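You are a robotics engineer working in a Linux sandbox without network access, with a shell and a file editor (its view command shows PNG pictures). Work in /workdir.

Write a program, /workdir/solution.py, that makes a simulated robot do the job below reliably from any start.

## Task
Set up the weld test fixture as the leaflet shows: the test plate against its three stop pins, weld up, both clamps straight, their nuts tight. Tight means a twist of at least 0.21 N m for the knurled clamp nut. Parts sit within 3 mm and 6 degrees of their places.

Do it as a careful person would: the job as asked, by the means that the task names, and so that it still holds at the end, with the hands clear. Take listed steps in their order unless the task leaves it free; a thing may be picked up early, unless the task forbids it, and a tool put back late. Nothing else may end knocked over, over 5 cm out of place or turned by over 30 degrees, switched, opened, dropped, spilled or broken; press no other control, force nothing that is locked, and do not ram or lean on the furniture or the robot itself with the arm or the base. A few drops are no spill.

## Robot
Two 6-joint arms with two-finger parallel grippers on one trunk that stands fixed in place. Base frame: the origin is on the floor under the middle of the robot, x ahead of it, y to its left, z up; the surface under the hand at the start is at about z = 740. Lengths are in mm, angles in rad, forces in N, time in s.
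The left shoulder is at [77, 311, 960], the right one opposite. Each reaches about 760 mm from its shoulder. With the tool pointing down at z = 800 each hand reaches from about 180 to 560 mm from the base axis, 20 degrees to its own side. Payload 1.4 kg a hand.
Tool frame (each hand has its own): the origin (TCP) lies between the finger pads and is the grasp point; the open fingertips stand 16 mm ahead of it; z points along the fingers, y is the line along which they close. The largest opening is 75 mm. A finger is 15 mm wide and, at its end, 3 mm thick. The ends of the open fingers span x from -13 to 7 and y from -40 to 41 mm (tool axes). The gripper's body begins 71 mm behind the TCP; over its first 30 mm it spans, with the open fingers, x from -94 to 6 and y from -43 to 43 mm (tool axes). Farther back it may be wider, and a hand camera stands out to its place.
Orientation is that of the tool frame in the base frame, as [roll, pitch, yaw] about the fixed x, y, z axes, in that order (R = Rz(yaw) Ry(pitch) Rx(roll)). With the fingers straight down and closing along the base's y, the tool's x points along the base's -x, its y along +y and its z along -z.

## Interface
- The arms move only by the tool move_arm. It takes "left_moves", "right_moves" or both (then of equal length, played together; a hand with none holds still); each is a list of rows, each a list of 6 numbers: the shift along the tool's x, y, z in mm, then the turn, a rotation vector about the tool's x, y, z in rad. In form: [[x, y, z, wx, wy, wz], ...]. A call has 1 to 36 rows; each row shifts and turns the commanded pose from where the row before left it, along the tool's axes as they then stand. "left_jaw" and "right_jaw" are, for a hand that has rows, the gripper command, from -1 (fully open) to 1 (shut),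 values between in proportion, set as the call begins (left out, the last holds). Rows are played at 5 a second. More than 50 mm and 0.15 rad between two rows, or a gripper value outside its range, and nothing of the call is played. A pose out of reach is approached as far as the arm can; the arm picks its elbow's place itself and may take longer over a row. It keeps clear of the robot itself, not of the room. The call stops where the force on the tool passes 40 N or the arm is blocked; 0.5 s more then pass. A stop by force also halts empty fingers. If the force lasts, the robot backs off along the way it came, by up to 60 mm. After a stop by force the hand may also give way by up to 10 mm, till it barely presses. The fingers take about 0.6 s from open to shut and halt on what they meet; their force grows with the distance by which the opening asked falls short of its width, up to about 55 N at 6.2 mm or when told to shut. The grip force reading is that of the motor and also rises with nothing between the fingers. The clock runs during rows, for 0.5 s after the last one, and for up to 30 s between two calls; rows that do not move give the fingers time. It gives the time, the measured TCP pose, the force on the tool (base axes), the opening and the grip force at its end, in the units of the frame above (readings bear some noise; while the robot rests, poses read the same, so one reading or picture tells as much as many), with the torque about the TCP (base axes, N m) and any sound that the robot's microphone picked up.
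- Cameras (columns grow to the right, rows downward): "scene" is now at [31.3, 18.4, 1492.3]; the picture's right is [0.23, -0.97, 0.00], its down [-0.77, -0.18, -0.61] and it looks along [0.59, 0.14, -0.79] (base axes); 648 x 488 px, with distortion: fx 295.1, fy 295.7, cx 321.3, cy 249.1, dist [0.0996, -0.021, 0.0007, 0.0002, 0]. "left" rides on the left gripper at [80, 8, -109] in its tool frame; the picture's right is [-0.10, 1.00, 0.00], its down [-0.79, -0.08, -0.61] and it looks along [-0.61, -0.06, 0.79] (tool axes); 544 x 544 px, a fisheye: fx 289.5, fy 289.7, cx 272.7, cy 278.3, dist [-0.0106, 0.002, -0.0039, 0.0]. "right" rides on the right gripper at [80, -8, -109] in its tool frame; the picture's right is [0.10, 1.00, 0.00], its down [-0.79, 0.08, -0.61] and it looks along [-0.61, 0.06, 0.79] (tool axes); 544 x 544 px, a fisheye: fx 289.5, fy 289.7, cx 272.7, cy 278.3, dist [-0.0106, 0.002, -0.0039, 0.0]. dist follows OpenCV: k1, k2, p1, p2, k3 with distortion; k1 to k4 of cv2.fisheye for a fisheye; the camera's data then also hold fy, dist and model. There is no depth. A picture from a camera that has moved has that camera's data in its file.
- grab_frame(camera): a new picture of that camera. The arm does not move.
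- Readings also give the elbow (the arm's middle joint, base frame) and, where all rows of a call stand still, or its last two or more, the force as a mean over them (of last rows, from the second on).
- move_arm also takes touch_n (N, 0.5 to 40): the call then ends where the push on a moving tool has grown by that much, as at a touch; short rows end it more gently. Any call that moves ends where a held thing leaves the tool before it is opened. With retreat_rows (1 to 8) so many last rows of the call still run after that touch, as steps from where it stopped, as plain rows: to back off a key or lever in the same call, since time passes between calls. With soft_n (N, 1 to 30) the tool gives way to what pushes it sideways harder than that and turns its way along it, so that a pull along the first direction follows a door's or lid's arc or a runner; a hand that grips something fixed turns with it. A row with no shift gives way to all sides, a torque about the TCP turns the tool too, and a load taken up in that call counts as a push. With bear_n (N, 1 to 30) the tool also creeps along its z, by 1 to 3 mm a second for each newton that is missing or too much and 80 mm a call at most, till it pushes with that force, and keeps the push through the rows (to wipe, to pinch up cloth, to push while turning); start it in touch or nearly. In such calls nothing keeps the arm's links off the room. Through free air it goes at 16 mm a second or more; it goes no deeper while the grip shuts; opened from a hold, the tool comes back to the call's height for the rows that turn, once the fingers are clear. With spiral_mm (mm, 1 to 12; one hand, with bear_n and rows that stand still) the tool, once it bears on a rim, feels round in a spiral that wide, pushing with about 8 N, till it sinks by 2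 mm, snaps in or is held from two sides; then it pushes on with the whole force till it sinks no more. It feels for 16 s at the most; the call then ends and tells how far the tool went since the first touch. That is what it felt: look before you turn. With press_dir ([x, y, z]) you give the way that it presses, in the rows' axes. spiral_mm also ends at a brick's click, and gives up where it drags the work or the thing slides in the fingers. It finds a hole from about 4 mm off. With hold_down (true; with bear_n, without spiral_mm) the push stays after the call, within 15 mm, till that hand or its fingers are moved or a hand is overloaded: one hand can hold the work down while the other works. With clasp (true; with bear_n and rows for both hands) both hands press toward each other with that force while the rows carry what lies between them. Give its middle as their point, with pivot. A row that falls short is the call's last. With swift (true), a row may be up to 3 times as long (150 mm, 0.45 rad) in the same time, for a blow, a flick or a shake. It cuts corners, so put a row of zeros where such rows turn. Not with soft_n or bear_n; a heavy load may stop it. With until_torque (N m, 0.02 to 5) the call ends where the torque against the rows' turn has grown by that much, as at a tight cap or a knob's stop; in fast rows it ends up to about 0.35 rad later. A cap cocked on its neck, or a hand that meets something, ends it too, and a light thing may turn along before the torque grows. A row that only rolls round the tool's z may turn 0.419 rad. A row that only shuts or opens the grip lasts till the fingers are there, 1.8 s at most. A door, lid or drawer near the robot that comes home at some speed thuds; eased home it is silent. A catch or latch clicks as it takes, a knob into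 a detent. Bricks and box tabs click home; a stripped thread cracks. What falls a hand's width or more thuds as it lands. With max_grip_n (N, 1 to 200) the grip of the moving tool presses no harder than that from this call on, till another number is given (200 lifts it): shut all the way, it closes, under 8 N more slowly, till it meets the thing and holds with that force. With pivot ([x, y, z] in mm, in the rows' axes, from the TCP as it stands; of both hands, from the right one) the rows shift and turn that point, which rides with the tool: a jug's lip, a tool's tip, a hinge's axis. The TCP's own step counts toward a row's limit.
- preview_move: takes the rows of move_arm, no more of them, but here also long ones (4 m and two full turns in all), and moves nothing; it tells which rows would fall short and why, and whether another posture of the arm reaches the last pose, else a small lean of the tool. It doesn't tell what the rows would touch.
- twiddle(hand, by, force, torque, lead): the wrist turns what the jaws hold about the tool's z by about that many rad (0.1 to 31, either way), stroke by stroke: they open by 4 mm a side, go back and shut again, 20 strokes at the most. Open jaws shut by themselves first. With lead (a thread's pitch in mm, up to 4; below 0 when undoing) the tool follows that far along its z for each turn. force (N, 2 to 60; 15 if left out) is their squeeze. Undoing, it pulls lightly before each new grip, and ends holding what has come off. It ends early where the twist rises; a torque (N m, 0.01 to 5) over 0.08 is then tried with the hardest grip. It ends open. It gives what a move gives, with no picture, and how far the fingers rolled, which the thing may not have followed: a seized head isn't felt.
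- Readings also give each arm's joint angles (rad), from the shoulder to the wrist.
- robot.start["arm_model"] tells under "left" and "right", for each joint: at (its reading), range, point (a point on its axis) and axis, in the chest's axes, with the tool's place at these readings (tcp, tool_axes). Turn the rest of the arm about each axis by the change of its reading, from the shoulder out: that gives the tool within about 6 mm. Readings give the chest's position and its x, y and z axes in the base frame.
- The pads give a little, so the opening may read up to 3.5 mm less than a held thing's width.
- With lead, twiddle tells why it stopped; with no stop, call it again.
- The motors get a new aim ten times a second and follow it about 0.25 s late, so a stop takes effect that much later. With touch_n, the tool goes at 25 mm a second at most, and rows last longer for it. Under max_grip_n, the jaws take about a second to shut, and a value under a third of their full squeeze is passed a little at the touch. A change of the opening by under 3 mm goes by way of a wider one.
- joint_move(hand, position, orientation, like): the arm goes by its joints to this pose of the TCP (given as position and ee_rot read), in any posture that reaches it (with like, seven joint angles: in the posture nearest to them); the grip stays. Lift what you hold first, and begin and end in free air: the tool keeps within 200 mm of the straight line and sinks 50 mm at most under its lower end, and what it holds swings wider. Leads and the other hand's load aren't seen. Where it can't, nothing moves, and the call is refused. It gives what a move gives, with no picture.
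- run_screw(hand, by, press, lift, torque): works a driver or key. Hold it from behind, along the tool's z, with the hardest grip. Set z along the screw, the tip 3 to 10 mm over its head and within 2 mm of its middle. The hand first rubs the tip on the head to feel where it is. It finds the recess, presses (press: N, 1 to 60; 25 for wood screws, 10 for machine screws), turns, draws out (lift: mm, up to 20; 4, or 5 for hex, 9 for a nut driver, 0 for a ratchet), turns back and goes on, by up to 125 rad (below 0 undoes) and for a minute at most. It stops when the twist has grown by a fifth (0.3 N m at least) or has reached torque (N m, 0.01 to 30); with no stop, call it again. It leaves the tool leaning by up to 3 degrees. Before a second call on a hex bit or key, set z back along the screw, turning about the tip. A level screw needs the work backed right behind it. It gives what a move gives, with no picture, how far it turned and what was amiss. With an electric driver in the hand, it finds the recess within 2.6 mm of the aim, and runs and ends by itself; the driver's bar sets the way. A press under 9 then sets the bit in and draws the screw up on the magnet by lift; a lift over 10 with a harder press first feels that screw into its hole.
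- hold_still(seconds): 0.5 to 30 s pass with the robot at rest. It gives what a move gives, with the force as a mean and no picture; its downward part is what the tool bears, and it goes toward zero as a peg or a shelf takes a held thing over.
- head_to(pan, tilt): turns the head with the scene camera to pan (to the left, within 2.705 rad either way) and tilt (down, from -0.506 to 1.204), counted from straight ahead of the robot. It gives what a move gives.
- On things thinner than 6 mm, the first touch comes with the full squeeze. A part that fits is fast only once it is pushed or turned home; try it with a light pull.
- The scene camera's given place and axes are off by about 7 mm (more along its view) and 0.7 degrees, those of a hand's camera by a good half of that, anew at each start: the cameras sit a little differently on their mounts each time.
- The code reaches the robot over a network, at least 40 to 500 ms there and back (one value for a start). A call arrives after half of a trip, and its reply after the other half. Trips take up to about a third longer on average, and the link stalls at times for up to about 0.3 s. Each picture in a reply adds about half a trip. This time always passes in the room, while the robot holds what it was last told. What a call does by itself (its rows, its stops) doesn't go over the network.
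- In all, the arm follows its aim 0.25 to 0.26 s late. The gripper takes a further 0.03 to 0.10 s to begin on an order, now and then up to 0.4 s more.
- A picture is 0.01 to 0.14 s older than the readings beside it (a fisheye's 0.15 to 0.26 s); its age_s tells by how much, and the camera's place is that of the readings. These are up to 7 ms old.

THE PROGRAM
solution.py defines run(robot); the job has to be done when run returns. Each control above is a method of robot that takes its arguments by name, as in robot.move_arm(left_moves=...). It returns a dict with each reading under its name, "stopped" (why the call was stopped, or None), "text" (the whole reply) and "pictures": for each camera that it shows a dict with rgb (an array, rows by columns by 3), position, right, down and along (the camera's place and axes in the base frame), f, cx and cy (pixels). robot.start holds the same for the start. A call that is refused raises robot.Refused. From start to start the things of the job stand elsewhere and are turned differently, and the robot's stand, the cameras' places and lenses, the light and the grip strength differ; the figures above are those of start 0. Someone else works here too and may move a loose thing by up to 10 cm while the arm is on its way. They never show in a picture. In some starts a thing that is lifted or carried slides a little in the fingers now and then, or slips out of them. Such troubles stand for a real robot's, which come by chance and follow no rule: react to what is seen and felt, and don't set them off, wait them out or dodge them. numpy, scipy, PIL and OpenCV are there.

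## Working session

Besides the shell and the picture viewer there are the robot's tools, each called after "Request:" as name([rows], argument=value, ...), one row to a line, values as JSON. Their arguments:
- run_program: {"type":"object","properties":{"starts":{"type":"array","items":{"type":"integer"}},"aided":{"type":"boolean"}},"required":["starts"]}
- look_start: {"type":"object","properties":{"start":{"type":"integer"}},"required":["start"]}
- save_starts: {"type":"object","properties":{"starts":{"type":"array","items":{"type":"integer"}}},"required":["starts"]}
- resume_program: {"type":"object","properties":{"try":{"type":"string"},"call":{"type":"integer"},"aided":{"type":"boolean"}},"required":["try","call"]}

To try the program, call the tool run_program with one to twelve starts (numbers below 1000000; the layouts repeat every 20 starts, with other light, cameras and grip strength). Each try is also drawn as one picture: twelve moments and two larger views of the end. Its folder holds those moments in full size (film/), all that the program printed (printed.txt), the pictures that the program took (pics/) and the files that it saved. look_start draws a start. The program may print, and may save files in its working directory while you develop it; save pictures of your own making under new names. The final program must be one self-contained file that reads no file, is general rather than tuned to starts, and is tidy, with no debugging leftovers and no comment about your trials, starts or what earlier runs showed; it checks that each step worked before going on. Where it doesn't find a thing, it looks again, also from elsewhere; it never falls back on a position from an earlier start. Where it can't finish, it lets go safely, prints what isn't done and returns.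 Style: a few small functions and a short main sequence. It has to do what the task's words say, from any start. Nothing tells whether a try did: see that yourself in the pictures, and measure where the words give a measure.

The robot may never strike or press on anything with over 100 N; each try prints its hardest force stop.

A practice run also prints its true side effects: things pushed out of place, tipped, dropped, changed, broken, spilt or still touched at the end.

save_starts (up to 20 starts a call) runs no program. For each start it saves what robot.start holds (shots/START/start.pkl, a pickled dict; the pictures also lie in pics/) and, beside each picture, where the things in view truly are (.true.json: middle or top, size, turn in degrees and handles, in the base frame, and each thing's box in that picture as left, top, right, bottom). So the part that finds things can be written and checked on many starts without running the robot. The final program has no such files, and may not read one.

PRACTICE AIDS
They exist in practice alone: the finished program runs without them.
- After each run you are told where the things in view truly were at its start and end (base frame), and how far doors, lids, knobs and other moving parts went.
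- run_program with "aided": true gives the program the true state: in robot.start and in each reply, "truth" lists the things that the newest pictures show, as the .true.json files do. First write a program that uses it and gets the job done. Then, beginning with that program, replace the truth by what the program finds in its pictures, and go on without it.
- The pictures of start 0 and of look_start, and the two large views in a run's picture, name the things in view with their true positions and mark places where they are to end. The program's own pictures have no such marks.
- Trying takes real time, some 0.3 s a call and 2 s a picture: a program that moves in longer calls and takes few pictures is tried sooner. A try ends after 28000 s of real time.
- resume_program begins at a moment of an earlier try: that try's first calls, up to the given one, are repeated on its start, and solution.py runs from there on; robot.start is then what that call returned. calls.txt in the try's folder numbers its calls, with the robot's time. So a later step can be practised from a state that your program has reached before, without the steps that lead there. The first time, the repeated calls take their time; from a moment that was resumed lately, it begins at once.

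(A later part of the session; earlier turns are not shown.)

```bash
cd /workdir && cat src/e_finding.py src/f_cell.py src/g_survey.py src/h_planning.py
```

```text
# ---------------------------------------------------------------- finding things

def in_work_area(points):
    return (np.abs(points[..., 0] - 530) < 290) & (np.abs(points[..., 1]) < 600)


def surface_points(view, rays, depth):
    return view.eye + rays * np.minimum(depth, (BENCH_Z - view.eye[2]) / np.minimum(rays[:, 2], -1e-3))[:, None]


class Evidence:
    """For each paint, how much better it explains each pixel than the known scene does."""

    def __init__(self, view, scene):
        self.view, self.scene, self.stride = view, [*scene, *view.hands], 2 if view.fisheye else 1
        rgb = (cv2.GaussianBlur(view.rgb, (3, 3), 0) if view.fisheye else view.rgb)[::self.stride, ::self.stride]
        shape = rgb.shape[:2]
        pixels = np.stack(np.mgrid[:shape[0], :shape[1]][::-1], -1).reshape(-1, 2) * self.stride
        rays = view.rays(pixels)
        depth, paint = cast(view.eye, rays, self.scene)
        points = surface_points(view, rays, depth)
        usable = view.shows(pixels) & (paint < PAINT["hand"])
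        area = usable & in_work_area(points)
        self.rays, self.points = rays.reshape(*shape, 3), points.reshape(*shape, 3)
        self.depth, self.usable, self.area, paint = (a.reshape(shape) for a in (depth, usable, area, paint))
        bench = rgb[self.area & (paint == PAINT["bench"])]
        self.logs = np.log(rgb * PALETTE[PAINT["bench"]] / (np.median(bench, 0) + 1 if len(bench) else 80) + 8)
        self.known = np.maximum(self.likelihood(PAINT["bench"]), -.5)
        for p in np.unique(paint):
            near = cv2.dilate((paint == p).astype(np.uint8), np.ones((3, 3))) > 0
            self.known[near] = np.maximum(self.known[near], self.likelihood(p, near))
        self.maps = {}

    def likelihood(self, paint, where=slice(None)):
        wanted = np.log(PALETTE[paint] + 8)
        miss = self.logs[where] - wanted
        light = miss.mean(-1)
        tint = .06 + .18 * norm(wanted - wanted.mean())
        shade = np.where(light < 0, .9 if paint == PAINT["bench"] else .45, .33)
        return -.5 * (light / shade) ** 2 - .5 * (norm(miss - light[..., None]) / tint) ** 2 - 2 * np.log(tint)

    def gain(self, paint):
        if paint not in self.maps:
            self.maps[paint] = (np.tanh((self.likelihood(paint) - self.known) / 3) * self.usable).astype(np.float32)
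        return self.maps[paint]

    def match(self, body, slack):
        """Best total and mean gain of the body's picture within some mm of its pose, and that pose."""
        corners = apply(body.T, np.vstack([s.corners for s in body.solids]))
        middle = corners.mean(0)
        pad = int(slack * self.view.focal[0] / norm(middle - self.view.eye) / self.stride) + 1
        pixels = self.view.project(corners) / self.stride
        (x0, y0), (x1, y1) = np.clip([pixels.min(0), pixels.max(0) + 2], pad, np.array(self.depth.shape[::-1]) - pad).astype(int)
        if x1 <= x0 or y1 <= y0:
            return 0., 0., body.T
        depth, paint = (a.reshape(y1 - y0, -1) for a in cast(self.view.eye, self.rays[y0:y1, x0:x1].reshape(-1, 3), [body]))
        seen = depth < self.depth[y0:y1, x0:x1]
        total = np.zeros((2 * pad + 1, 2 * pad + 1))
        for p in np.unique(paint[seen]):
            total += cv2.matchTemplate(self.gain(p)[y0 - pad:y1 + pad, x0 - pad:x1 + pad],
                                       (seen & (paint == p)).astype(np.float32), cv2.TM_CCORR)
        shift = (np.array(np.unravel_index(total.argmax(), total.shape))[::-1] - pad) * self.stride
        ray = self.view.rays(self.view.project(middle) + shift)
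        found = self.view.eye + ray * (middle[2] - self.view.eye[2]) / min(ray[2], -.05)
        return total.max(), total.max() / max(seen.sum(), 1), shifted(body.T, (found - middle) * (1, 1, 0))

    def spots(self, body, count):
        """Places on the known surfaces where the body's main colour gathers."""
        solid = body.solids[0]
        scale = self.view.focal[0] / np.median(norm(self.points[self.area] - self.view.eye)) / self.stride
        heat = np.maximum(self.gain(solid.paint), self.gain(solid.paint + 1)).clip(0) * self.area
        size = max(.35 * solid.radius * scale, 1.2)
        heat = cv2.GaussianBlur(heat, (0, 0), size) - cv2.GaussianBlur(np.maximum(heat, self.known < 3), (0, 0), 3 * size)
        for _ in range(count):
            y, x = np.unravel_index(heat.argmax(), heat.shape)
            if heat[y, x] > .04:
                yield self.points[y, x]
            cv2.circle(heat, (int(x), int(y)), int(3 * size) + 1, 0., -1)

    def find(self, body, rests):
        """Looks for the body, in any of some resting poses, all over the picture; gives the best quality and pose."""
        rough, results, before = [], [(0., None)], body.T
        for spot in self.spots(body, 10):
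            matches = []
            for rest in rests:
                middle, ray = apply(rest, body.solids[0].middle), unit(spot - self.view.eye)
                body.T = shifted(rest, spot + (ray * middle[2] / ray[2] - middle) * (1, 1, 0))
                matches.append(self.match(body, 4 + .3 * body.solids[0].radius))
            rough.append(max(matches, key=lambda m: m[0]))
        for _, _, body.T in sorted(rough, key=lambda m: -m[1])[:4]:
            fit = Fit([self.view], [body], self.scene, np.array([3, 3, 0, 0, 0, .08]), frame=pose(p=body.T[:3, 3]))
            if fit.count > 4 and in_work_area(body.T[:3, 3]):
                results.append((self.match(body, 1)[1] * fit.share, body.T))
        body.T = before
        #D note("  find", body.kind, [("%.2f" % q, T[:2, 3].round()) for q, T in results[1:]])
        return max(results, key=lambda r: r[0])


# ---------------------------------------------------------------- seeing and moving in the work cell

def line(A, B, step=12., turn=.1):
    """Poses along the straight way from A to B."""
    twist = twist_between(A, B)
    n = int(max(norm(twist[:3]) / step, norm(twist[3:]) / turn)) + 1
    return np.array([nudged(A, twist * s) for s in np.linspace(0, 1, n + 1)])


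def raised(T, height):
    return shifted(T, UP * height)


class Cell:
    """The robot and what it knows of the things on the bench."""

    def __init__(self, robot):
        self.robot = robot
        self.arms = self.left, self.right = Arm(robot, "left"), Arm(robot, "right")
        self.left.other, self.right.other = self.right, self.left
        self.fixture = make("fixture")
        self.things, self.placed, self.calibrated = [make("trunk", np.eye(4))], [], False

    def without(self, *bodies):
        return [b for b in self.things if b not in bodies]

    def scene_picture(self, pan=0.):
        self.robot.head_to(pan=pan, tilt=.95)
        view = View(self.robot.grab_frame(camera="scene")["pictures"]["scene"])
        if self.fixture in self.things:
            self.anchor(view, np.array([12, 12, 3, .002, .002, .012]), self.fixture.T)
        view.hands = [arm.body() for arm in self.arms]
        return view

    def picture(self, arm):
        if not (arm.settled and arm.other.settled):
            reply = self.robot.hold_still(seconds=.5)
            for each in self.arms:
                each.take(reply)
                each.estimate()
                each.settled = True
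        view = View(self.robot.grab_frame(camera=arm.side)["pictures"][arm.side])
        arm.reading = view.T @ inv(arm.given_mount)
        return arm.carry(view)

    def anchor(self, view, spread, frame=None):
        """Corrects the view's pose by the fixture, if that shows well."""
        before = view.T
        fit = Fit([view], [self.fixture], self.things, spread, of_camera=True, frame=frame)
        if fit.share > .5 and fit.count > 40:
            return fit
        view.T = before
        return None

    def look(self, arm):
        """A hand picture; where it shows the fixture, it also calibrates the arm."""
        view = self.picture(arm)
        fit = self.anchor(view, 1.3 * arm.calibration.spread(arm.reading))
        #D was = arm.T
        if fit:
            arm.calibration.observe(arm.reading, view.T @ inv(arm.mount), fit.information)
        view.anchored = bool(fit)
        #D arm.estimate(); note("  look", arm.side, bool(fit) and "%.2f/%d" % (fit.share, fit.count), tw(was, arm.T))
        return arm.carry(view)

    def clearance(self, arm, tools, opening, things, load=None, floor=BENCH_Z):
        """For each tool pose, the room in mm between each bit of the hand or its load and the things or bench."""
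        centres, radii, wanted = arm.spheres(tools, opening)
        radii = radii + wanted
        if load is not None:
            centres = np.concatenate([centres, load @ tools[:, :3, :3].transpose(0, 2, 1) + tools[:, None, :3, 3]], 1)
            radii = np.r_[radii, np.zeros(len(load))]
        room = np.minimum(centres[..., 2] - floor - radii, 25)
        radii = np.broadcast_to(radii, room.shape)
        for body in things:
            local = apply(inv(body.T), centres)
            for solid in body.solids:
                near = norm(local - solid.middle) < solid.radius + radii + room
                room[near] = np.minimum(room[near], solid.distance(local[near]) - radii[near] - 12 * (body.kind == "hand"))
        return room

    def route(self, arm, goal, height):
        """Up to a height, across by the joints, and down to the goal."""
        start = arm.calibration.true_pose(arm.command)
        tops = [raised(T, max(height - T[2, 3], 0)) for T in (start, goal)]
        joints = inverse(np.array(tops), arm.sign)[0]
        across = forward(np.linspace(*joints, int(np.abs(joints[1] - joints[0]).max() / .03) + 2), arm.sign)[0]
        return np.concatenate([line(start, tops[0]), across, line(tops[1], goal)])

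    def travel(self, arm, goal, opening=None, make_way=True):
        """Moves by the lowest way that keeps clear of everything; the other arm makes way or is avoided."""
        things, best = self.without(arm.held) + ([] if make_way else [arm.other.body()]), (-np.inf, None)
        width = max(opening or 0, arm.opening)
        for height in (0, 810, 830, 855, 880, 920, 970, 1030):
            path = self.route(arm, goal, height)
            room = self.clearance(arm, path, width, things, arm.load()).min(1)
            gone = np.r_[0, np.cumsum(norm(np.diff(path[:, :2, 3], axis=0)))]
            wanted = np.minimum(np.minimum(room[0] + .3 * gone, room[-1] + .3 * (gone[-1] - gone)) - 4, 15)
            spare = arm.calibration.joints_for(path)[1]
            merit = min((room - wanted).min(), 100 * (spare.min() - min(spare[0], spare[-1], 0) + .08))
            best = max(best, (merit, path), key=lambda b: b[0])
            if merit >= 0:
                break
        #D note("  travel", arm.side, goal[:3, 3], "top %.0f" % best[1][:, 2, 3].max(), "merit %.1f" % best[0])
        if best[0] < -14:
            raise Trouble(f"no free way for the {arm.side} arm")
        if make_way and self.clearance(arm, best[1], width, [arm.other.body()], arm.load(), floor=0).min() < 8:
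            self.park(arm.other)
        arm.follow(best[1], opening=opening)
        if arm.stopped:
            raise Trouble(f"the {arm.side} arm was stopped on its way")

    def park(self, arm):
        goal = aimed((260, 460 * arm.sign, 990), 0, 0)
        if norm(arm.T[:3, 3] - goal[:3, 3]) > 40:
            self.travel(arm, goal, make_way=False)

    def calibrate(self, arm):
        """Learns where the camera sits by the fingers, and where the arm is by the fixture."""
        views, side = [], arm.sign
        for place, heading, tilt in (((-200, 220, 170), -45, 10), ((-90, 150, 130), -45, 30), ((-130, 50, 130), -10, 35),
                                     ((-40, 170, 130), -60, 50), ((-230, 120, 120), -30, 20), ((-150, 300, 130), -60, 15)):
            self.travel(arm, aimed(apply(self.fixture.T, np.multiply(place, (1, side, 1))), side * heading * DEG, tilt * DEG), 75)
            views.append(self.look(arm))
        if sum(view.anchored for view in views) < 3:
            raise Trouble(f"the {arm.side} camera does not find the fixture")

    def find_mount(self, arm):
        """Fits the open fingers to the hand's own pictures of the bare bench."""
        views = []
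        for y in (440, 360):
            self.travel(arm, aimed((330, y * arm.sign, 920), 0, -15 * DEG), 75)
            views.append(self.picture(arm))
            views[-1].T, views[-1].hands = arm.given_mount, []
        model = Body("fingers", fingers(arm.opening, "black"), T=np.eye(4))
        fit = Fit(views, [model], [], np.array([5, 5, 5, .007, .007, .007]), frame=arm.given_mount)
        #D note("mount", arm.side, "%.2f" % fit.share, fit.change * U6)
        if fit.share < .4:
            raise Trouble(f"the {arm.side} camera does not find its fingers")
        arm.mount = inv(model.T) @ arm.given_mount


# ---------------------------------------------------------------- the survey

def spun(rest, span, step=10):
    return [flat(yaw=a * DEG) @ rest for a in range(-span // 2, span // 2, step)]


RESTS = dict(fixture=spun(flat(z=BLOCK), 80), shield=spun(flat(z=8), 180), rack=spun(flat(z=BLOCK), 180),
             plate=spun(flat(), 180), clamp=spun(flat(), 360), nut=[flat()], washer=[flat()])
QUALITY = dict(fixture=.25, plate=.3, clamp=.3, washer=.1)


def overviews(cell):
    """Pictures of the bench from the head, then from the hands."""
    for arm in cell.arms:
        cell.park(arm)
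    yield cell.scene_picture()
    for pan in (-.3, .3):
        yield cell.scene_picture(pan)
    for arm in cell.arms[::-1] if cell.calibrated else ():
        for x, y in ((430, 380), (560, 330), (520, 180), (400, 120)):
            cell.travel(arm, aimed((x, y * arm.sign, 900), -25 * DEG * arm.sign, (x - 450) / 10 * DEG), 75)
            yield cell.look(arm)
        cell.park(arm)


def search_view(cell, view, body):
    quality, T = Evidence(view, cell.without(body)).find(body, RESTS[body.kind])
    if quality < QUALITY.get(body.kind, .15):
        return False
    body.T, cell.things = T, cell.without(body) + [body]
    if body.kind == "fixture":
        board = make("leaflet", T @ flat(175, 10, -BLOCK))
        board.T = Evidence(view, cell.things).match(board, 100)[2]
        Fit([view], [board], cell.things, np.array([15, 15, 0, 0, 0, .08]))
        #D note("  leaflet", tw(T, board.T))
        cell.things.append(board)
    if body.kind == "shield":
        body.holder = make("stand", raised(T, 14))
        cell.things.append(body.holder)
    if body.kind == "rack":
        evidence = Evidence(view, cell.things)
        for hole in RACK_HOLES:
            cell.things.append(max((make(kind, T @ flat(*hole)) for kind in PEGS), key=lambda b: evidence.match(b, 2)[1]))
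            cell.things[-1].holder = body
    return True


def locate(cell, bodies):
    for view in overviews(cell):
        bodies = [body for body in bodies if not search_view(cell, view, body)]
        if not bodies:
            return
    raise Trouble("not found: " + ", ".join(body.kind for body in bodies))


def survey(cell):
    locate(cell, [cell.fixture, make("shield"), make("rack")])
    for arm in cell.arms:
        cell.find_mount(arm)
        cell.calibrate(arm)
        cell.park(arm)
    cell.calibrated = True
    locate(cell, [make(kind) for kind in ("plate", "clamp", "clamp", "nut", "nut", "washer", "washer")])


# ---------------------------------------------------------------- choosing grips

YAWS = np.array([flat(yaw=a * DEG) for a in range(-180, 180, 6)])
SETBACKS = dict(plate=(0, 10), clamp=(0, 16))
HARD = 30.  # effort from which a pose counts as out of reach


def pinching(point, heading, tilt):
    """Tool poses that pinch a point with the finger corners that lie lowest."""
    corner = np.multiply.outer(np.clip(1.4 + 6 * np.sin(tilt), -2, PINCH[0]), (1, 0, 0)) + PINCH * UP
    return aimed(point, heading, tilt) @ pose(p=-corner)


def grid(*axes):
    return np.array(list(itertools.product(*axes)), float).T


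def holds(part, setbacks, askew=(0,)):
    """Tool poses in the part's frame that grip it, and how much each is disliked."""
    middle, is_round = part.solids[0].middle[2], part.kind in ROUND
    setback, skew, heading, pitch = grid(setbacks, askew, (0,) if is_round else (0, np.pi), np.arange(-180, 180, 3) * DEG)
    height = middle - min(2, middle / 4) * np.sign(np.cos(pitch))
    tools = pinching(np.c_[-setback * np.cos(heading), 0 * height, height], heading + skew * DEG, pitch)
    return tools, setback / 40 + (skew / 12) ** 2


def effort(cell, arm, tools, opening, things):
    """How awkward each tool pose is, by the joints' limits and the room around the hand."""
    shape, tools = tools.shape[:-2], tools.reshape(-1, 4, 4)
    q, spare = arm.calibration.joints_for(tools)
    spare = np.minimum(spare, arm.calibration.joints_for(raised(tools, 50))[1] + .05)
    cost = (np.maximum(.2 - spare, 0) / .13) ** 2 + .7 * q[:, 5] ** 2 + (np.arccos(-.999 * tools[:, 2, 2]) - .55) ** 2
    reached = (spare > -.06) & (tools[:, 2, 2] < -.1)
    for some in np.array_split(np.flatnonzero(reached), reached.sum() // 500 + 1) if reached.any() else ():
        room = cell.clearance(arm, tools[some], opening, things)
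        cost[some] += np.maximum(-room.min(1), 0) ** 2 + .2 * np.exp(-np.maximum(room, 0) / 3).sum(1)
    return np.where(reached, cost, np.inf).reshape(shape)


def gap(points, things):
    return min(solid.distance(apply(inv(body.T), points)).min() for body in things for solid in body.solids)


def open_width(part):
    return 75 if part.kind == "shield" else WIDTH[part.kind] * 1.2 + 13


def stopovers(part, things):
    """Poses (rest by yaw) on a free spot of the bench where a part can be gripped anew by either hand."""
    spot = max(grid(range(300, 480, 20), range(-120, 121, 20), [BENCH_Z]).T,
               key=lambda p: min(gap(p + 5 * UP, things), 85) - .25 * norm(p[:2] - (400, 0)))
    rests = [pose(rot((0, a * np.pi / 2, 0))) for a in range(4 if part.kind in ROUND and part.T[2, 2] < .7 else 1)]
    return np.array([shifted(YAWS[::2] @ rest, spot - UP * apply(rest, part.outline())[:, 2].min()) for rest in rests])


def plan(cell, part, goals, dislike):
    """The next leg of the easiest way to one of the goals: arm, hold, first and last pose, and whether it is the last leg."""
    things, (tools, own) = cell.without(part), holds(part, SETBACKS.get(part.kind, (0,)))

    def efforts(poses, opening):  # by arm, pose and hold
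        return np.array([effort(cell, arm, poses[:, None] @ tools, opening, things) for arm in cell.arms])

    starts = np.array([T for T in part.T @ YAWS if abs(T[2, 1]) < .06] if part.kind in ROUND else [part.T])
    take, put = efforts(starts, open_width(part)) + own, efforts(goals, WIDTH[part.kind] + 7) + np.reshape(dislike, (-1, 1))
    if take.min() > HARD and part.kind in SETBACKS:
        return None
    ends, onward = goals, put
    if (take.min(1) + put.min(1)).min() > 6:
        stops = stopovers(part, things)
        ends, via = np.concatenate([goals, *stops]), efforts(np.concatenate(stops), open_width(part))
        if part.kind in PEGS:
            via[:, :stops.shape[1]] = np.inf  # a peg does not stand on its shank
        for _ in range(3):
            rest = (via + own + onward.min(1)[:, None]).min((0, 2)).reshape(stops.shape[:2]) + 2
            if part.kind in ROUND:
                rest[::2] = rest[::2].min(1, keepdims=True)
            onward = np.concatenate([put, via + rest.reshape(-1, 1)], 1)
    total = take.min(1) + onward.min(1)
    arm, hold = np.unravel_index(total.argmin(), total.shape)
    start, end = take[arm, :, hold].argmin(), onward[arm, :, hold].argmin()
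    #D note("  plan", part.kind, cell.arms[arm].side, "take %.1f on %.1f" % (take[arm, start, hold], onward[arm, end, hold]), "direct %.1f" % (take.min(1) + put.min(1)).min(), "from", ht(starts[start] @ tools[hold]), "to", ht(ends[end] @ tools[hold]), end < len(goals))
    if total.min() > 2 * HARD:
        raise Trouble(f"no grip brings the {part.kind} to its place")
    return cell.arms[arm], tools[hold], starts[start], ends[end], end < len(goals)


def watch(cell, worker, part):
    """Brings the other hand's camera to where it sees the part across the worker's own line of sight."""
    helper, points, things = worker.other, apply(part.T, part.outline()), cell.without(part)
    target, hands = points.mean(0), [worker.body(raised(worker.T, h)) for h in (0, -50, 50)]
    own_sight = unit(target - apply(worker.T, worker.mount[:3, 3]))

    def worth(T):
        eye = apply(T, helper.mount[:3, 3])
        seen = cast(eye, unit(points - eye), things + [hands[0], helper.body(T)])[0] > norm(points - eye) - 1
        return seen.mean() * min(norm(np.cross(own_sight, unit(target - eye))), .85) / norm(target - eye)

    bearing, dip, distance, turn, tilt = grid(np.arange(16, 101, 14) * -helper.sign * DEG, (.4, .7), (220, 270, 330, 420),
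                                              (0, .4 * helper.sign), (1.15, 1.35))
    tools = aimed(target - aimed((0, 0, 0), bearing, np.pi / 2 - dip)[:, :3, 2] * distance[:, None], bearing + turn, tilt - dip)
    tools = np.concatenate([[helper.T], tools @ pose(p=-helper.mount[:3, 3])])
    fine = (helper.calibration.joints_for(tools)[1] > .03) & (cell.clearance(helper, tools, 75, things + hands).min(1) > 15)
    best = max(np.flatnonzero(fine), key=lambda i: worth(tools[i]) * (1.25 if i == 0 else 1), default=0)
    #D note("  watch", best, fine.sum(), "%.2f" % (worth(tools[best]) * 250))
    if best:
        cell.travel(helper, tools[best], 75, make_way=False)
```

```bash
cd /workdir && cat src/i_handling.py src/j_steps.py; cat tmp/exp2.py
```

```text
# ---------------------------------------------------------------- handling parts

def refit(cell, views, bodies, spread, rise=0.):
    """Fits resting bodies, as one, to pictures. Gives the share of edges that agree, or 0 and leaves the poses."""
    before, last = [body.T for body in bodies], bodies[-1]
    turn, lean = 0 if last.kind in ROUND else spread / 70, .03 * (last.kind == "shield")
    fit = Fit(views, bodies, cell.things, np.array([spread, spread, rise, lean, lean, turn]), frame=pose(p=last.T[:3, 3]))
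    #D note("  refit", last.kind, "%.2f/%d" % (fit.share, fit.count), fit.change * U6, last.T[:3, 3])
    if fit.share < .45:
        for body, T in zip(bodies, before):
            body.T = T
    return fit.share * (fit.share >= .45)


def measure(cell, arm, spread):
    """Fits the held part to pictures from both hands, which tells how it sits in the fingers."""
    views, part = [cell.look(arm.other), cell.look(arm)], arm.held
    best, start = (.45, part.T), part.T
    for scale in (spread, 5):
        part.T = start
        fit = Fit(views, [part], cell.things, scale * np.array([1, .7, 1, .005, .02, .005]), frame=arm.T @ pose(p=PINCH))
        #D note("  measure", part.kind, scale, "%.2f/%d" % (fit.share, fit.count), tw(start, part.T))
        if fit.share > best[0]:
            best = fit.share + .1, part.T
        if fit.share > .65:
            break
    arm.grip = inv(arm.T) @ best[1]
    arm.estimate()


def grip(cell, arm, part, hold):
    """Comes down on a resting part, looking on the way, and shuts the jaws on it."""
    def tool(height=0.):
        return raised((flat(*part.T[:3, 3], yaw_of(part.T)) if part.holder else part.T) @ hold, height)

    clear = apply(part.T, part.outline())[:, 2].max() - apply(tool(), PINCH)[2] + 9
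    group = [b for b in cell.things if b.holder is part.holder] + [part.holder] if part.holder else [part]
    for height, spread in ((65, 7), (clear, 2.5)):
        cell.travel(arm, tool(height), open_width(part))
        views = [cell.look(arm)]
        if not refit(cell, views, group, spread, 1.2) or (part.holder and not refit(cell, views, [part], .8)):
            raise Lost(part)
    arm.move(tool(clear), tool(4), step=8, rest=1)
    arm.reach(tool(), 1., 3, step=4, free=False)
    #D note("  at grasp", tw(tool(), arm.T), arm.force)
    arm.set_jaws(0)
    #D note("  closed", tw(tool(), arm.T), arm.force, arm.opening)
    if arm.opening < least_opening(part):
        raise Lost(part)
    arm.held, arm.grip, part.holder = part, inv(arm.T) @ part.T, None
    arm.grip[1, 3] -= apply(arm.grip, part.solids[0].middle)[1] * (part.kind in ROUND)


def lift(arm, height):
    arm.move(raised(arm.T, height), step=4, free=False)


def let_go(arm, room=8.):
    arm.held = None
    arm.set_jaws(min(arm.opening + 1.5 + room, 75))
    arm.move(raised(arm.T, 35), step=8, free=False)


def set_down(cell, arm, goal):
    """Lowers the held part until it rests, and lets go of it."""
    part = arm.held
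    arm.move(raised(goal, 5) @ inv(arm.grip), step=6, rest=1)
    arm.move(raised(goal, -2) @ inv(arm.grip), step=2, free=False)
    #D note("  set down", tw(goal, part.T), arm.force)
    let_go(arm)
    part.T = goal


def drag_nearer(cell, part):
    """Turns and slides a long part that no hand can grip squarely, so that it points at the nearer arm."""
    arm, things = cell.arms[int(part.T[1, 3] < 0)], cell.without(part)
    tools, dislike = holds(part, np.array([0, .35, .7]) * part.solids[0].radius, range(-30, 31, 6))
    cost = effort(cell, arm, part.T @ tools, 75, things) + dislike
    #D note("  drag", cost.min(), ht(tools[cost.argmin()]))
    if cost.min() > HARD:
        raise Trouble(f"the {part.kind} is out of reach")
    grip(cell, arm, part, tools[cost.argmin()])
    outward = unit((part.T[:3, 3] - (60, 300 * arm.sign, 0)) * (1, 1, 0))
    turn = wrap(np.arctan2(outward[1], outward[0]) - np.arctan2(arm.T[1, 2], arm.T[0, 2]))
    goal = turned(part.T, UP * np.clip(turn, -.8, .8), part.T[:3, 3])
    goal = max((shifted(goal, -outward * pull) for pull in (45, 30, 15, 0)), key=lambda T: min(gap(apply(T, part.outline()), things), 35))
    arm.move(raised(goal, 1) @ inv(arm.grip), step=6, turn=.08, free=False)
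    let_go(arm, 20)


def bring(cell, part, goals, dislike=0.):
    """Picks the part up in a hold that reaches one of the goals; gives the arm and that goal."""
    for _ in range(6):
        leg = plan(cell, part, goals, dislike)
        if not leg:
            drag_nearer(cell, part)
            continue
        arm, hold, part.T, end, last = leg
        grip(cell, arm, part, hold)
        lift(arm, 18)
        if last:
            return arm, end
        cell.travel(arm, raised(end, 15) @ inv(arm.grip))
        set_down(cell, arm, end)
    raise Trouble(f"the {part.kind} could not be brought within reach")


def hover(cell, arm, goal, height):
    """Holds the part over its goal, in view of both hands."""
    cell.travel(arm, raised(goal, height + 6) @ inv(arm.grip))
    watch(cell, arm, arm.held)
    measure(cell, arm, 1.5)


def mate(cell, arm, goal, entry):
    """Fits the held part into its hole or over its stud, which it meets at a height over the goal, and pushes it home."""
    part = arm.held
    hover(cell, arm, goal, entry + 4)
    for offset in [(0, 0)] * 3 + list(circle(1.3, sides=5)) + list(circle(2.3, sides=7)):
        arm.move(raised(goal, entry + 4) @ inv(arm.grip), step=5, rest=1)
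        measure(cell, arm, .7)
        aim = shifted(goal, (*offset, 0))
        #D note("  hover", tw(aim, part.T), arm.force)
        arm.move(raised(aim, entry - 6) @ inv(arm.grip), step=2.5, free=False)
        #D note("  down", tw(aim, part.T), arm.force)
        if part.T[2, 3] - goal[2, 3] < entry - 1.7:
            arm.move(raised(goal, -2) @ inv(arm.grip), step=3, free=False)
            #D note("  home", tw(goal, part.T), arm.force)
            if part.T[2, 3] - goal[2, 3] < 4:
                let_go(arm)
                part.T = goal
                return
        lift(arm, goal[2, 3] + entry + 3 - part.T[2, 3])
    raise Trouble(f"the {part.kind} does not go in")


def inspect(cell, part, guesses, spread, rise=0.):
    """Fits a part on the fixture to pictures from both hands, from whichever guess suits best."""
    views, results = [cell.look(arm) for arm in cell.arms], []
    for part.T in guesses:
        results.append((refit(cell, views, [part], spread, rise), part.T))
    share, part.T = max(results, key=lambda result: result[0])
    if not share:
        raise Lost(part)


NOSE = np.array([-3.6, 0., 15.4])  # the edge of the shut fingertips that leads when the tool leans forward


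def push(cell, part, point, bearing, distance, slant=0., angles=range(-60, 61, 6)):
    """Pushes with shut fingertips, which point at one of some angles to the push, on a point in the part's frame."""
    way, start = flat(yaw=bearing)[:3, 0], apply(part.T, point)
    off, tilt = grid(np.array(angles) * DEG, np.arange(45, 76, 3) * DEG)
    tools = aimed(-np.outer(2.65 * np.abs(np.sin(off)), way), bearing + off, tilt) @ pose(p=-NOSE)
    cost = np.array([sum(effort(cell, arm, shifted(tools, start + way * s), 0, cell.things if s < 0 else cell.without(part))
                         for s in (-6, distance)) + off ** 2 for arm in cell.arms])
    if cost.min() > 2 * HARD:
        raise Trouble(f"the {part.kind} cannot be pushed into place")
    arm, tool = cell.arms[cost.min(1).argmin()], tools[cost.min(0).argmin()]
    #D note("  push", part.kind, arm.side, "%.1f mm cost %.1f" % (distance, cost.min()), ht(tool))
    cell.travel(arm, shifted(tool, start - 7 * way + 20 * UP), 0)
    watch(cell, arm, part)
    cell.look(arm)
    arm.move(shifted(tool, start - 5 * way), step=6, rest=1)
    arm.move(shifted(tool, start), shifted(tool, start + distance * apply(flat(yaw=bearing), (1, slant, 0))), step=1.5, free=False)
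    #D note("  pushed", tw(shifted(tool, start), arm.T), arm.force); cell.picture(arm.other)
    arm.move(shifted(tool, start - 5 * way), shifted(tool, start - 15 * way + 35 * UP), step=6, free=False)


# ---------------------------------------------------------------- the leaflet's steps

def turn_from(seat, part):
    return wrap(yaw_of(part.T) - yaw_of(seat), 2 * np.pi if part.kind == "clamp" else np.pi)


def set_round(cell, part, seat):
    """A peg goes into its hole, a washer over its stud, and a nut onto the start of the thread."""
    height = seat[2, 3] - cell.fixture.T[2, 3]
    rest = THREAD_TOP if part.kind == "nut" else height
    arm, goal = bring(cell, part, raised(seat, rest - height) @ YAWS)
    mate(cell, arm, goal, SHANK if part.kind in PEGS else STUD_TOP - rest)


def check_round(cell, part, seat):
    inspect(cell, part, [seat], 1., 2.)
    if norm(part.T[:3, 3] - seat[:3, 3]) > 2.8:
        raise Trouble(f"a {part.kind} is not seated")


def set_plate(cell, part, seat):
    """Lays the plate on its buttons a little short of the pins, leaning it as far as reach demands."""
    lean, turn, flip = grid(np.arange(0, 22, 3) * DEG, np.arange(-10, 11, 5) * DEG, (0, np.pi))
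    goals = np.array([turned(flat(-3.5 - 30 * abs(t), -3 - 20 * abs(t), 14, np.pi / 2 + t + f), (0, -b, 0), (-18, 0, 14))
                      for b, t, f in zip(lean, turn, flip)])
    arm, goal = bring(cell, part, cell.fixture.T @ goals, (lean / .15) ** 2 + (turn / .08) ** 2)
    #D note("  plate goal", tw(seat, goal))
    hover(cell, arm, goal, 12)
    set_down(cell, arm, goal)
    part.T = flat(*goal[:2, 3], seat[2, 3], yaw_of(seat) + turn_from(seat, part))


def seat_plate(cell, part, seat):
    """Pushes the plate against the two pins behind it and the one at its left end."""
    guesses = [part.T]
    for attempt in range(9):
        inspect(cell, part, guesses, 3.5)
        gaps = part.solids[0].distance(apply(inv(part.T) @ cell.fixture.T, at_height(HOLES["pin"], 20))) - WIDTH["pin"] / 2
        #D note("  gaps", gaps, tw(seat, part.T))
        if attempt >= 2 and gaps.max() < .6 + .1 * attempt:
            return
        if attempt == 0 or (attempt > 1 and gaps[:2].max() > gaps[2]):
            push(cell, part, (0, 25, 7), yaw_of(cell.fixture.T), gaps[:2].mean() + 3)
        else:
            push(cell, part, (-55, 17, 7), yaw_of(seat), gaps[2] + 5, slant=-.25)
        guesses = [seat, seat @ flat(-gaps[2]), part.T]
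    raise Trouble("the plate does not lie against its pins")


def set_clamp(cell, part, seat):
    turns = np.arange(-36, 37, 4) * DEG
    arm, goal = bring(cell, part, np.array([seat @ flat(yaw=t) for t in turns]), np.abs(turns) * 4)
    mate(cell, arm, goal, STUD_TOP - 26)


def straighten(cell, part, seat):
    """Turns a clamp about its stud by pushing on whichever end stands out to the front."""
    front, extra, turn, guesses = -np.sign(seat[0, 1]), 0., np.inf, [part.T]
    for attempt in range(9):
        inspect(cell, part, guesses, 4.)
        turn, before = turn_from(seat, part), turn
        #D note("  clamp", tw(seat, part.T))
        if abs(turn) < (2.2 + .3 * attempt) * DEG:
            return
        extra, lever = extra + .8 if turn / before > .5 else 0., -32 if turn * front < 0 else 16
        push(cell, part, (lever, 11 * front, 8), yaw_of(seat) + turn / 2 - front * np.pi / 2, .8 * abs(lever * turn) + extra)
        guesses = [seat @ flat(yaw=turn * share) for share in (.15, .6)]
    raise Trouble("a clamp is not straight")


def around(nut_pose, heading, tilt):
    """Tool poses that have the nut's rim well between the pads."""
    return aimed(apply(nut_pose, (0, 0, 13)), heading, tilt) @ pose(p=(-1, 0, -8))


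def plan_stroke(cell, nut, seat):
    """The arm, tilt and headings of the longest easy clockwise stroke around a nut."""
    tilts, headings, strokes = np.arange(25, 58, 4) * DEG, np.arange(147, -148, -7) * DEG, []
    for arm in cell.arms:
        for tilt, costs in zip(tilts, effort(cell, arm, around(seat, headings, tilts[:, None]), 44, cell.without(nut))):
            runs = itertools.groupby(range(len(headings)), lambda i: costs[i] < 3.5)
            strokes += [(arm, tilt, headings[list(run)]) for easy, run in runs if easy]
    if max((len(stroke[2]) for stroke in strokes), default=0) < 4:
        raise Trouble("a nut is out of reach")
    return max(strokes, key=lambda stroke: len(stroke[2]) - 10 * stroke[1])


def tighten(cell, nut, seat):
    """Runs the nut down stroke by stroke, until it is seen at its seat and the limited grip slips on it."""
    arm, tilt, headings = plan_stroke(cell, nut, seat)
    #D note("  strokes", arm.side, tilt / DEG, headings[[0, -1]] / DEG)
    cell.travel(arm, raised(around(nut.T, headings[-1], tilt), 25), 44)
    cell.park(arm.other)
    cell.look(arm)
    height, twists, at_seat = nut.T[2, 3] - seat[2, 3], [], 0
    arm.move(around(nut.T, headings[-1], tilt), step=6, rest=1)
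    for stroke in range(int(12 * 2 * np.pi / np.ptp(headings))):
        nut.T = raised(seat, height)
        arm.move(*around(nut.T, headings[::-1], tilt), step=16, opening=44, wait=2, free=False)
        if stroke % 3 == 0 and refit(cell, [cell.look(arm)], [nut], .4, 1.5):
            height = nut.T[2, 3] - seat[2, 3]
        arc = around(raised(seat, height), headings, tilt)
        arm.move(arc[0], arc[0], *arc, step=16, opening=0, free=False, max_grip_n=GRIP_ON_NUT + 8 * max(at_seat - 3, 0))
        twists.append(arm.torque[2])
        #D note("  stroke", stroke, "h %.1f" % height, tw(arc[-1], arm.T), arm.torque[2], arm.opening)
        height = max(height - PITCH * np.ptp(headings) / (2 * np.pi), 0)
        at_seat = at_seat + 1 if height < .6 else 0
        if height < 1.5 and twists[-1] - min(np.median(twists), .12) > (1.4 if at_seat < 8 else 1) * TIGHT:
            #D if TEST: test_nut(cell, arm, arc)
            let_go(arm, 14, max_grip_n=200)
            watch(cell, arm, nut)
            return check_round(cell, nut, seat)
    let_go(arm, 14, max_grip_n=200)
    raise Trouble("a nut does not get tight")


def take_shield(cell, part, goals, dislike):
    """Shuts the wide-open jaws on one end of the shield, which turns it with its stand as far as reach demands."""
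    arm, tools = cell.right, pinching(SHIELD_GRIP, 0, np.arange(45, 79, 3) * DEG)
    flip, turn = grid((0, np.pi), np.arange(-45, 46, 2) * DEG)
    pivots = np.minimum(31 / np.tan(np.abs(turn)) - 75, 20)
    starts = np.array([flat(yaw=f) @ turned(np.eye(4), UP * t, np.array([x, 0, 0])) for f, t, x in zip(flip, turn, pivots)])
    upright = flat(*part.T[:3, 3], yaw_of(part.T))
    take = effort(cell, arm, upright @ starts[:, None] @ tools, 75, cell.without(part)) + (turn[:, None] / .22) ** 2
    put = effort(cell, arm, goals[:, None] @ tools, 16, cell.without(part)) + dislike[:, None]
    hold = np.argmin(take.min(0) + put.min(0))
    start = starts[take[:, hold].argmin()]
    #D note("  shield plan", take[:, hold].min(), put[:, hold].min(), "turn", turn[take[:, hold].argmin()] / DEG, ht(upright @ start @ tools[hold]), ht(goals[put[:, hold].argmin()] @ tools[hold]))
    if take[:, hold].min() + put[:, hold].min() > 2 * HARD:
        raise Trouble("the shield is out of reach")
    #D stand = part.holder; was = stand.T
    grip(cell, arm, part, start @ tools[hold])
    arm.grip = inv(tools[hold])
    #D stand.T = raised(arm.T @ arm.grip, 14); stand.T = flat(*stand.T[:2, 3], 762, yaw_of(stand.T))
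    lift(arm, 30)
    #D refit(cell, [cell.look(arm)], [stand], 7); note("  STAND", tw(was, stand.T))
    return arm, goals[put[:, hold].argmin()]


def set_shield(cell, part, seat):
    """Draws the leaning shield's lower edge into the mouth of the slot, then tips it upright so that it slides in."""
    leans, axes, upright = np.arange(4, 36, 2) * DEG, cell.fixture.T[:3, :3], raised(seat, RAIL_TOP)
    corner = apply(upright, (-75, 0, 0))
    arm, goal = take_shield(cell, part, np.array([turned(upright, -axes[:, 1] * lean, corner) for lean in leans]), leans * 12)
    #D note("  lean", tw(upright, goal))

    def held_at(x, y, z, pitch, yaw):
        return shifted(turned(goal, axes @ (pitch, 0, yaw) * DEG, corner), axes @ (x, y, z)) @ inv(arm.grip)

    hover(cell, arm, goal, 12)
    arm.move(held_at(1.5, 5, 5, 1.5, -.4), step=4, rest=1)
    measure(cell, arm, 1.)
    for place in ((1.5, 5, -4, 1.5, -.4), (-2.5, -3, -4, 1.5, -.4), (-2.5, -2.5, -4, -.5, -.4), (-2.5, -1.5, -4, -.5, .7)):
        arm.move(held_at(*place), step=1.5, turn=.008, free=False)
        #D note("  shield", place, tw(goal, part.T), arm.force); g = arm.grip; measure(cell, arm, 1.); note("     seen", apply(inv(upright) @ part.T, [(-75, 1.5, 0), (75, 1.5, 0)]).ravel()); arm.grip = g
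    arm.held = None
    arm.set_jaws(16)
    turns, tilt = np.arange(0, 50, 2) * DEG, np.arccos(-arm.T[2, 2])
    tools = pinching(apply(upright, SHIELD_GRIP) + axes[:, 0] * 5, yaw_of(seat) - turns, tilt + 0 * turns)
    cost = effort(cell, arm, tools, 16, cell.without(part)) + 8 * turns
    #D note("  upright", cost.min(), ht(tools[cost.argmin()]))
    arm.move(tools[cost.argmin()], step=2, turn=.02, free=False)
    #D note("  uprighted", tw(tools[cost.argmin()], arm.T), arm.force); cell.picture(arm.other)
    let_go(arm, 15)


def seat_shield(cell, part, seat):
    """Pushes the shield along its slot while one of its ends rides on the rail."""
    for _ in range(5):
        inspect(cell, part, [nudged(seat, np.array([4 * end, 0, 6.3 * abs(end), 0, -.085 * end, 0])) for end in (0, 1, -1)], 2., 2.)
        ends = apply(inv(seat) @ part.T, [(-75, 0, 0), (75, 0, 0)])
        #D note("  ends", ends.ravel(), tw(seat, part.T))
        if ends[:, 2].max() < 2.5:
            return
        end = np.sign(ends[1, 2] - ends[0, 2])
        push(cell, part, (75 * end, -5, 23 - ends[:, 2].max()), yaw_of(seat) + np.pi * (end > 0), abs(ends[:, 0].mean()) + 6,
             angles=end * np.arange(57, 76, 6))
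    raise Trouble("the shield does not sit in its slot")


SHIELD_GRIP = np.array([-58., 0., 58.])
TIGHT, GRIP_ON_NUT = .21, 32.
STEPS = [*((kind, flat(*hole), set_round, check_round) for kind in PEGS for hole in HOLES[kind]),
         ("plate", flat(0, 0, 14, np.pi / 2), set_plate, seat_plate),
         *(("clamp", flat(0, side * STUD_Y, 26, -side * np.pi / 2), set_clamp, straighten) for side in (1, -1)),
         *(("washer", flat(0, side * STUD_Y, 38), set_round, check_round) for side in (1, -1)),
         *(("nut", flat(0, side * STUD_Y, 46), set_round, tighten) for side in (1, -1)),
         ("shield", flat(SLOT_X, 0, 0, np.pi / 2), set_shield, seat_shield)]


def assemble(cell):
    for kind, place, put, finish in STEPS[len(cell.placed):]:
        part, seat = next(b for b in cell.things if b.kind == kind and b not in cell.placed), cell.fixture.T @ place
        #D note("STEP", kind, place[:3, 3])
        put(cell, part, seat)
        finish(cell, part, seat)
        #D note("  RESULT", kind, tw(seat, part.T))
        cell.placed.append(part)
        #D checkpoint(cell, kind)


def run(robot):
    cell = Cell(robot)
    survey(cell)
    #D checkpoint(cell, "survey")
    assemble(cell)
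    for arm in cell.arms:
        cell.park(arm)
TEST = True
def test_nut(cell, arm, arc):
    if arm.side == "right":
        for k in range(2):
            arm.move(*arc[::-1], step=16, opening=44, wait=2, free=False)
            arm.move(arc[0], arc[0], *arc, step=16, opening=0, free=False, max_grip_n=200)
            note("  FULL GRIP", tw(arc[-1], arm.T), arm.torque[2], arm.opening)
```

```bash
cd /workdir && cat dev/head.py dev/fake.py build.py dev/sub.py dev/replay.py
```

```text
# ---- development harness
import pickle as _pickle, time as _time, os as _os, traceback as _tb
np.set_printoptions(suppress=True, precision=1, linewidth=200)
U6 = np.array([1, 1, 1, 57.3, 57.3, 57.3])
_D = dict(n=0, log=None, cell=None)
def note(*a):
    if _D['log'] is None: _D['log'] = open(_D.get('logname', 'log.txt'), 'w')
    print(_D['n'], *a, file=_D['log'], flush=True)
def tw(A, B):
    "world shift and turn (deg) from A to B"
    return np.r_[B[:3, 3] - A[:3, 3], rotvec(B[:3, :3] @ A[:3, :3].T) * 57.3]
def fitted(fit, views, bodies, of_camera): pass
class _Rec:
    def __init__(s, robot):
        s.r, s.start, s.Refused, s.f = robot, robot.start, robot.Refused, open('replies.pkl', 'wb')
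        s.dump('start', {}, robot.start)
    def dump(s, name, k, reply):
        if isinstance(reply, dict):
            reply = dict(reply, pictures={c: dict(p, rgb=None) for c, p in reply.get('pictures', {}).items()})
        _pickle.dump((name, k, reply), s.f); s.f.flush()
    def __getattr__(s, name):
        def call(**k):
            _D['n'] += 1
            try: reply = getattr(s.r, name)(**k)
            except s.Refused as e:
                s.dump(name, k, str(e)); note('REFUSED', name, e); raise
            s.dump(name, k, reply)
            if reply.get('stopped'): note('STOPPED', reply['stopped'])
            for l in reply.get('text', '').split('\n'):
                if 'sound' in l.lower() or 'heard' in l.lower(): note('SOUND', l)
            return reply
        return call
class _P(_pickle.Pickler):
    def persistent_id(s, o):
        if type(o).__name__ in ('_Rec', 'Replay'): return ('robot',)
        if isinstance(o, type) and globals().get(o.__name__) is o and o.__name__ != 'Rotation': return ('class', o.__name__)
        if isinstance(o, Solid): return ('solid',)
def checkpoint(cell, tag, **extra):
    note('CHECKPOINT', tag)
    if not _D.get('replay'):
        with open('cp%04d.pkl' % _D['n'], 'wb') as f: _P(f).dump((cell, extra))
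def restore(robot, data):
    import io, base64
    class U(_pickle.Unpickler):
        def persistent_load(s, k): return robot if k[0] == 'robot' else globals()[k[1]] if k[0] == 'class' else None
    cell, extra = U(io.BytesIO(base64.b64decode(data))).load()
    for b in cell.things: b.solids, b.patches = map(list, SHAPES[b.kind])
    return cell, extra
def ht(T):
    "pinch point, heading and tilt of a tool pose"
    return '%s h%.0f t%.0f' % (apply(T, PINCH).round().astype(int), np.arctan2(T[1, 2], T[0, 2]) * 57.3, np.arccos(-.99999 * T[2, 2]) * 57.3)
TEST = False
"""A kinematic stand-in robot that renders the models; only for catching code errors before a real try."""
import sys,pickle,json,copy,time
sys.path.insert(0,'/workdir'); import build
st=int(sys.argv[1]); exec(build.build(['dev']+sys.argv[2:])); _D.update(replay=True,logname='/workdir/tmp/fake.log')
src=open('/workdir/tmp/pal.py').read(); exec(src[src.index('KIND='):src.index("if __name__")])
FX={0:(611,43),2:(560,-10),9:(620,-10),13:(602,52)}
class Fake:
    class Refused(Exception): pass
    def __init__(s):
        s.start=pickle.load(open(f'/workdir/shots/{st}/start.pkl','rb')); s.A={k:Arm(s,k) for k in ('left','right')}; s.B=truth_bodies(st)+[make('leaflet',flat(FX[st][0]+190,0,740)),make('fixture',flat(*FX[st],762))]
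    def reply(s):
        r=dict(stopped=None,text='',pictures={},time=0)
        for k,a in s.A.items(): r.update({k+'_position':a.T[:3,3].tolist(),k+'_ee_rot':Rotation.from_matrix(a.T[:3,:3]).as_euler('xyz'),k+'_ft_force':[0,0,0.],k+'_ft_torque':[0,0,0.5],k+'_grip_width':a.opening})
        return r
    def head_to(s,**k): return s.reply()
    hold_still=head_to
    def snap(s,b):
        for kind,place,*_ in STEPS:
            seat=s.B[-1].T@place
            if b and kind==b.kind and norm(seat[:3,3]-b.T[:3,3])<20: b.T=seat if kind!='clamp' else seat@flat(yaw=.045)
    def move_arm(s,**k):
        for side,a in s.A.items():
            if side+'_jaw' in k:
                w=(1-k[side+'_jaw'])*37.5; s.snap(a.held); a.held=None; a.opening=w
                for b in s.B:
                    if b.kind=='shield' and w==0 and norm(b.T[:3,3]-a.T[:3,3])<120: b.T=a.T@inv(pinching(SHIELD_GRIP,0,np.arccos(-a.T[2,2])))
                    if b.kind in WIDTH and WIDTH[b.kind]>w and b.solids[0].distance(apply(inv(b.T)@a.T,PINCH))<0: a.held=b; a.grip=inv(a.T)@b.T; a.opening=WIDTH[b.kind]
            for r in k.get(side+'_moves',[]):
                assert norm(r[:3])<=50 and norm(r[3:])<=.15; a.T=nudged(a.T,np.array(r))
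            if a.held: a.held.T=a.T@a.grip
        return s.reply()
    def grab_frame(s,camera):
        p=dict(s.start['pictures'][camera]); v=View(p)
        if camera!='scene':
            v.T=s.A[camera].T@s.A[camera].mount; p.update(position=v.T[:3,3],right=v.T[:3,0],down=v.T[:3,1],along=v.T[:3,2])
        h,w=v.rgb.shape[:2]; px=np.stack(np.mgrid[:h,:w][::-1],-1).reshape(-1,2); H=[a.body() for a in s.A.values()]
        for b in H: b.kind='h'
        p['rgb']=cv2.GaussianBlur(PALETTE[cast(v.eye,v.rays(px),s.B+H)[1]].reshape(h,w,3),(0,0),.7).astype(np.uint8)
        return dict(pictures={camera:p})
_run(Fake())
"""build.py final | dev [extra.py] [resume RUNDIR CALL]"""
import sys,glob,re,base64
src=''.join(open(f).read() for f in sorted(glob.glob('/workdir/src/*.py')))
a=sys.argv[1:]
def build(a):
    if a[0]=='final': return re.sub(r'^ *#D .*\n','',src,flags=re.M)
    s=re.sub(r'^( *)#D ',r'\1',src,flags=re.M)+'\n\n'+open('/workdir/dev/head.py').read()+'\nRESUME=None\n'
    if 'resume' in a:
        i=a.index('resume'); d=glob.glob(f'/workdir/runs/{a[i+1]}*')[0]
        s+=f'RESUME={base64.b64encode(open(f"{d}/cp{int(a[i+2]):04d}.pkl","rb").read())!r}\n_D["n"]=_D["n0"]={int(a[i+2])}\n'
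    for f in a:
        if f.endswith('.py'): s+='\n'+open(f).read()
    return s+'''
_run=run
def run(robot):
    try: _run(_Rec(robot))
    except Exception: note(_tb.format_exc()); print('CRASH', _tb.format_exc()[-300:])
'''
if __name__=='__main__': open('/workdir/solution.py','w').write(build(a))
def sub(f,a,b):
    f='/workdir/src/'+f if '/' not in f else f
    s=open(f).read(); assert s.count(a)==1,(f,a,s.count(a)); open(f,'w').write(s.replace(a,b))
def between(f,a,b,new):
    "replace from the start of a up to the start of b"
    f='/workdir/src/'+f if '/' not in f else f
    s=open(f).read(); assert s.count(a)==1,(f,a,s.count(a)); i=s.index(a); j=s.index(b,i+len(a)) if b else len(s); open(f,'w').write(s[:i]+new+s[j:])
"""Replays a run offline.  replay.py RUN [cur] [from to] : draws the fits between those calls into tmp/a.png"""
import sys,glob,pickle,cv2,numpy as np,os
sys.path.insert(0,'/workdir')
def records(d):
    R=[]
    with open(d+'/replies.pkl','rb') as f:
        while True:
            try: R.append(pickle.load(f))
            except EOFError: return R
class End(BaseException): pass
class Replay:
    class Refused(Exception): pass
    def __init__(s,d,g,stop=1e9):
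        s.R=records(d); s.d=d; s.i=0; s.g=g; s.stop=stop; s.start=s.R[0][2]
        s.pics=sorted(glob.glob(d+'/pics/*.png'),key=lambda p:int(os.path.basename(p).split('_')[0]))
        for c,p in s.start['pictures'].items(): p['rgb']=s.pic(c)
    def pic(s,c):
        p=next(p for p in s.pics if p.endswith(c+'.png')); s.pics.remove(p); return cv2.imread(p)[...,::-1].copy()
    def __getattr__(s,name):
        def call(**k):
            s.i+=1; s.g['_D']['n']+=1
            if s.i>=len(s.R) or s.g['_D']['n']>s.stop: raise End
            n,k0,r=s.R[s.i]
            if n!=name or set(k)!=set(k0): print('DIVERGED at',s.g['_D']['n'],name,n); raise End
            if isinstance(r,str): raise s.Refused(r)
            for c,p in r['pictures'].items(): p['rgb']=s.pic(c)
            return r
        return call
def rundir(r): return glob.glob(f'/workdir/runs/{r}')[0] if glob.glob(f'/workdir/runs/{r}') else glob.glob(f'/workdir/runs/{r}*')[0]
def replay(run,stop=1e9,hook=None,source=None):
    d=rundir(run); g={'__name__':'sol'}; exec(source or open(d+'/solution.py').read(),g)
    g['_D'].update(replay=True,logname='/workdir/tmp/replay.log')
    if hook: hook(g)
    try: g['_run'](Replay(d,g,stop))
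    except (End,Exception) as e:
        tb=e.__traceback__; g['frames']={}
        while tb: g['frames'][tb.tb_frame.f_code.co_name]=tb.tb_frame.f_locals; tb=tb.tb_next
    return g
def draw(view,e,agree,size=320):
    lo,hi=e.pixels.min(0),e.pixels.max(0); c=(lo+hi)/2; w=max((hi-lo).max()*1.3,70); sc=size/w
    M=np.array([[sc,0,size/2-c[0]*sc],[0,sc,size/2-c[1]*sc]]); im=cv2.warpAffine((view.rgb.clip(0)/255)**.75*255,M,(size,size),flags=cv2.INTER_CUBIC).clip(0,255).astype(np.uint8)
    for p,a in zip(e.pixels,agree): cv2.circle(im,tuple(np.round((M@np.r_[p,1])*16).astype(int)),18,(0,255,0) if a else (255,0,0),-1,cv2.LINE_AA,4)
    return np.ascontiguousarray(im[::-1,::-1] if view.fisheye else im)
def sheet(ims,cols=4):
    while len(ims)%cols: ims.append(ims[0]*0)
    cv2.imwrite('/workdir/tmp/a.png',np.vstack([np.hstack(ims[i:i+cols]) for i in range(0,len(ims),cols)])[...,::-1])
if __name__=='__main__':
    a=sys.argv[2:]; lo,hi=int(a[0]),int(a[1]); ims=[]
    def hook(g):
        def fitted(fit,views,bodies,cam):
            if g['_D']['n']>=lo and (cam==('cam' in a) or 'all' in a) and hasattr(fit,'sets'):
                k=0
                for e in fit.sets:
                    if len(e.pixels): im=draw(e.view,e,fit.agree[k:k+len(e.pixels)]); cv2.putText(im,'%d %.2f'%(g['_D']['n'],fit.share),(5,20),0,.6,(255,255,0),2); ims.append(im)
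                    k+=len(e.pixels)
        g['fitted']=fitted
    replay(sys.argv[1],hi,hook); sheet(ims[:16])
```

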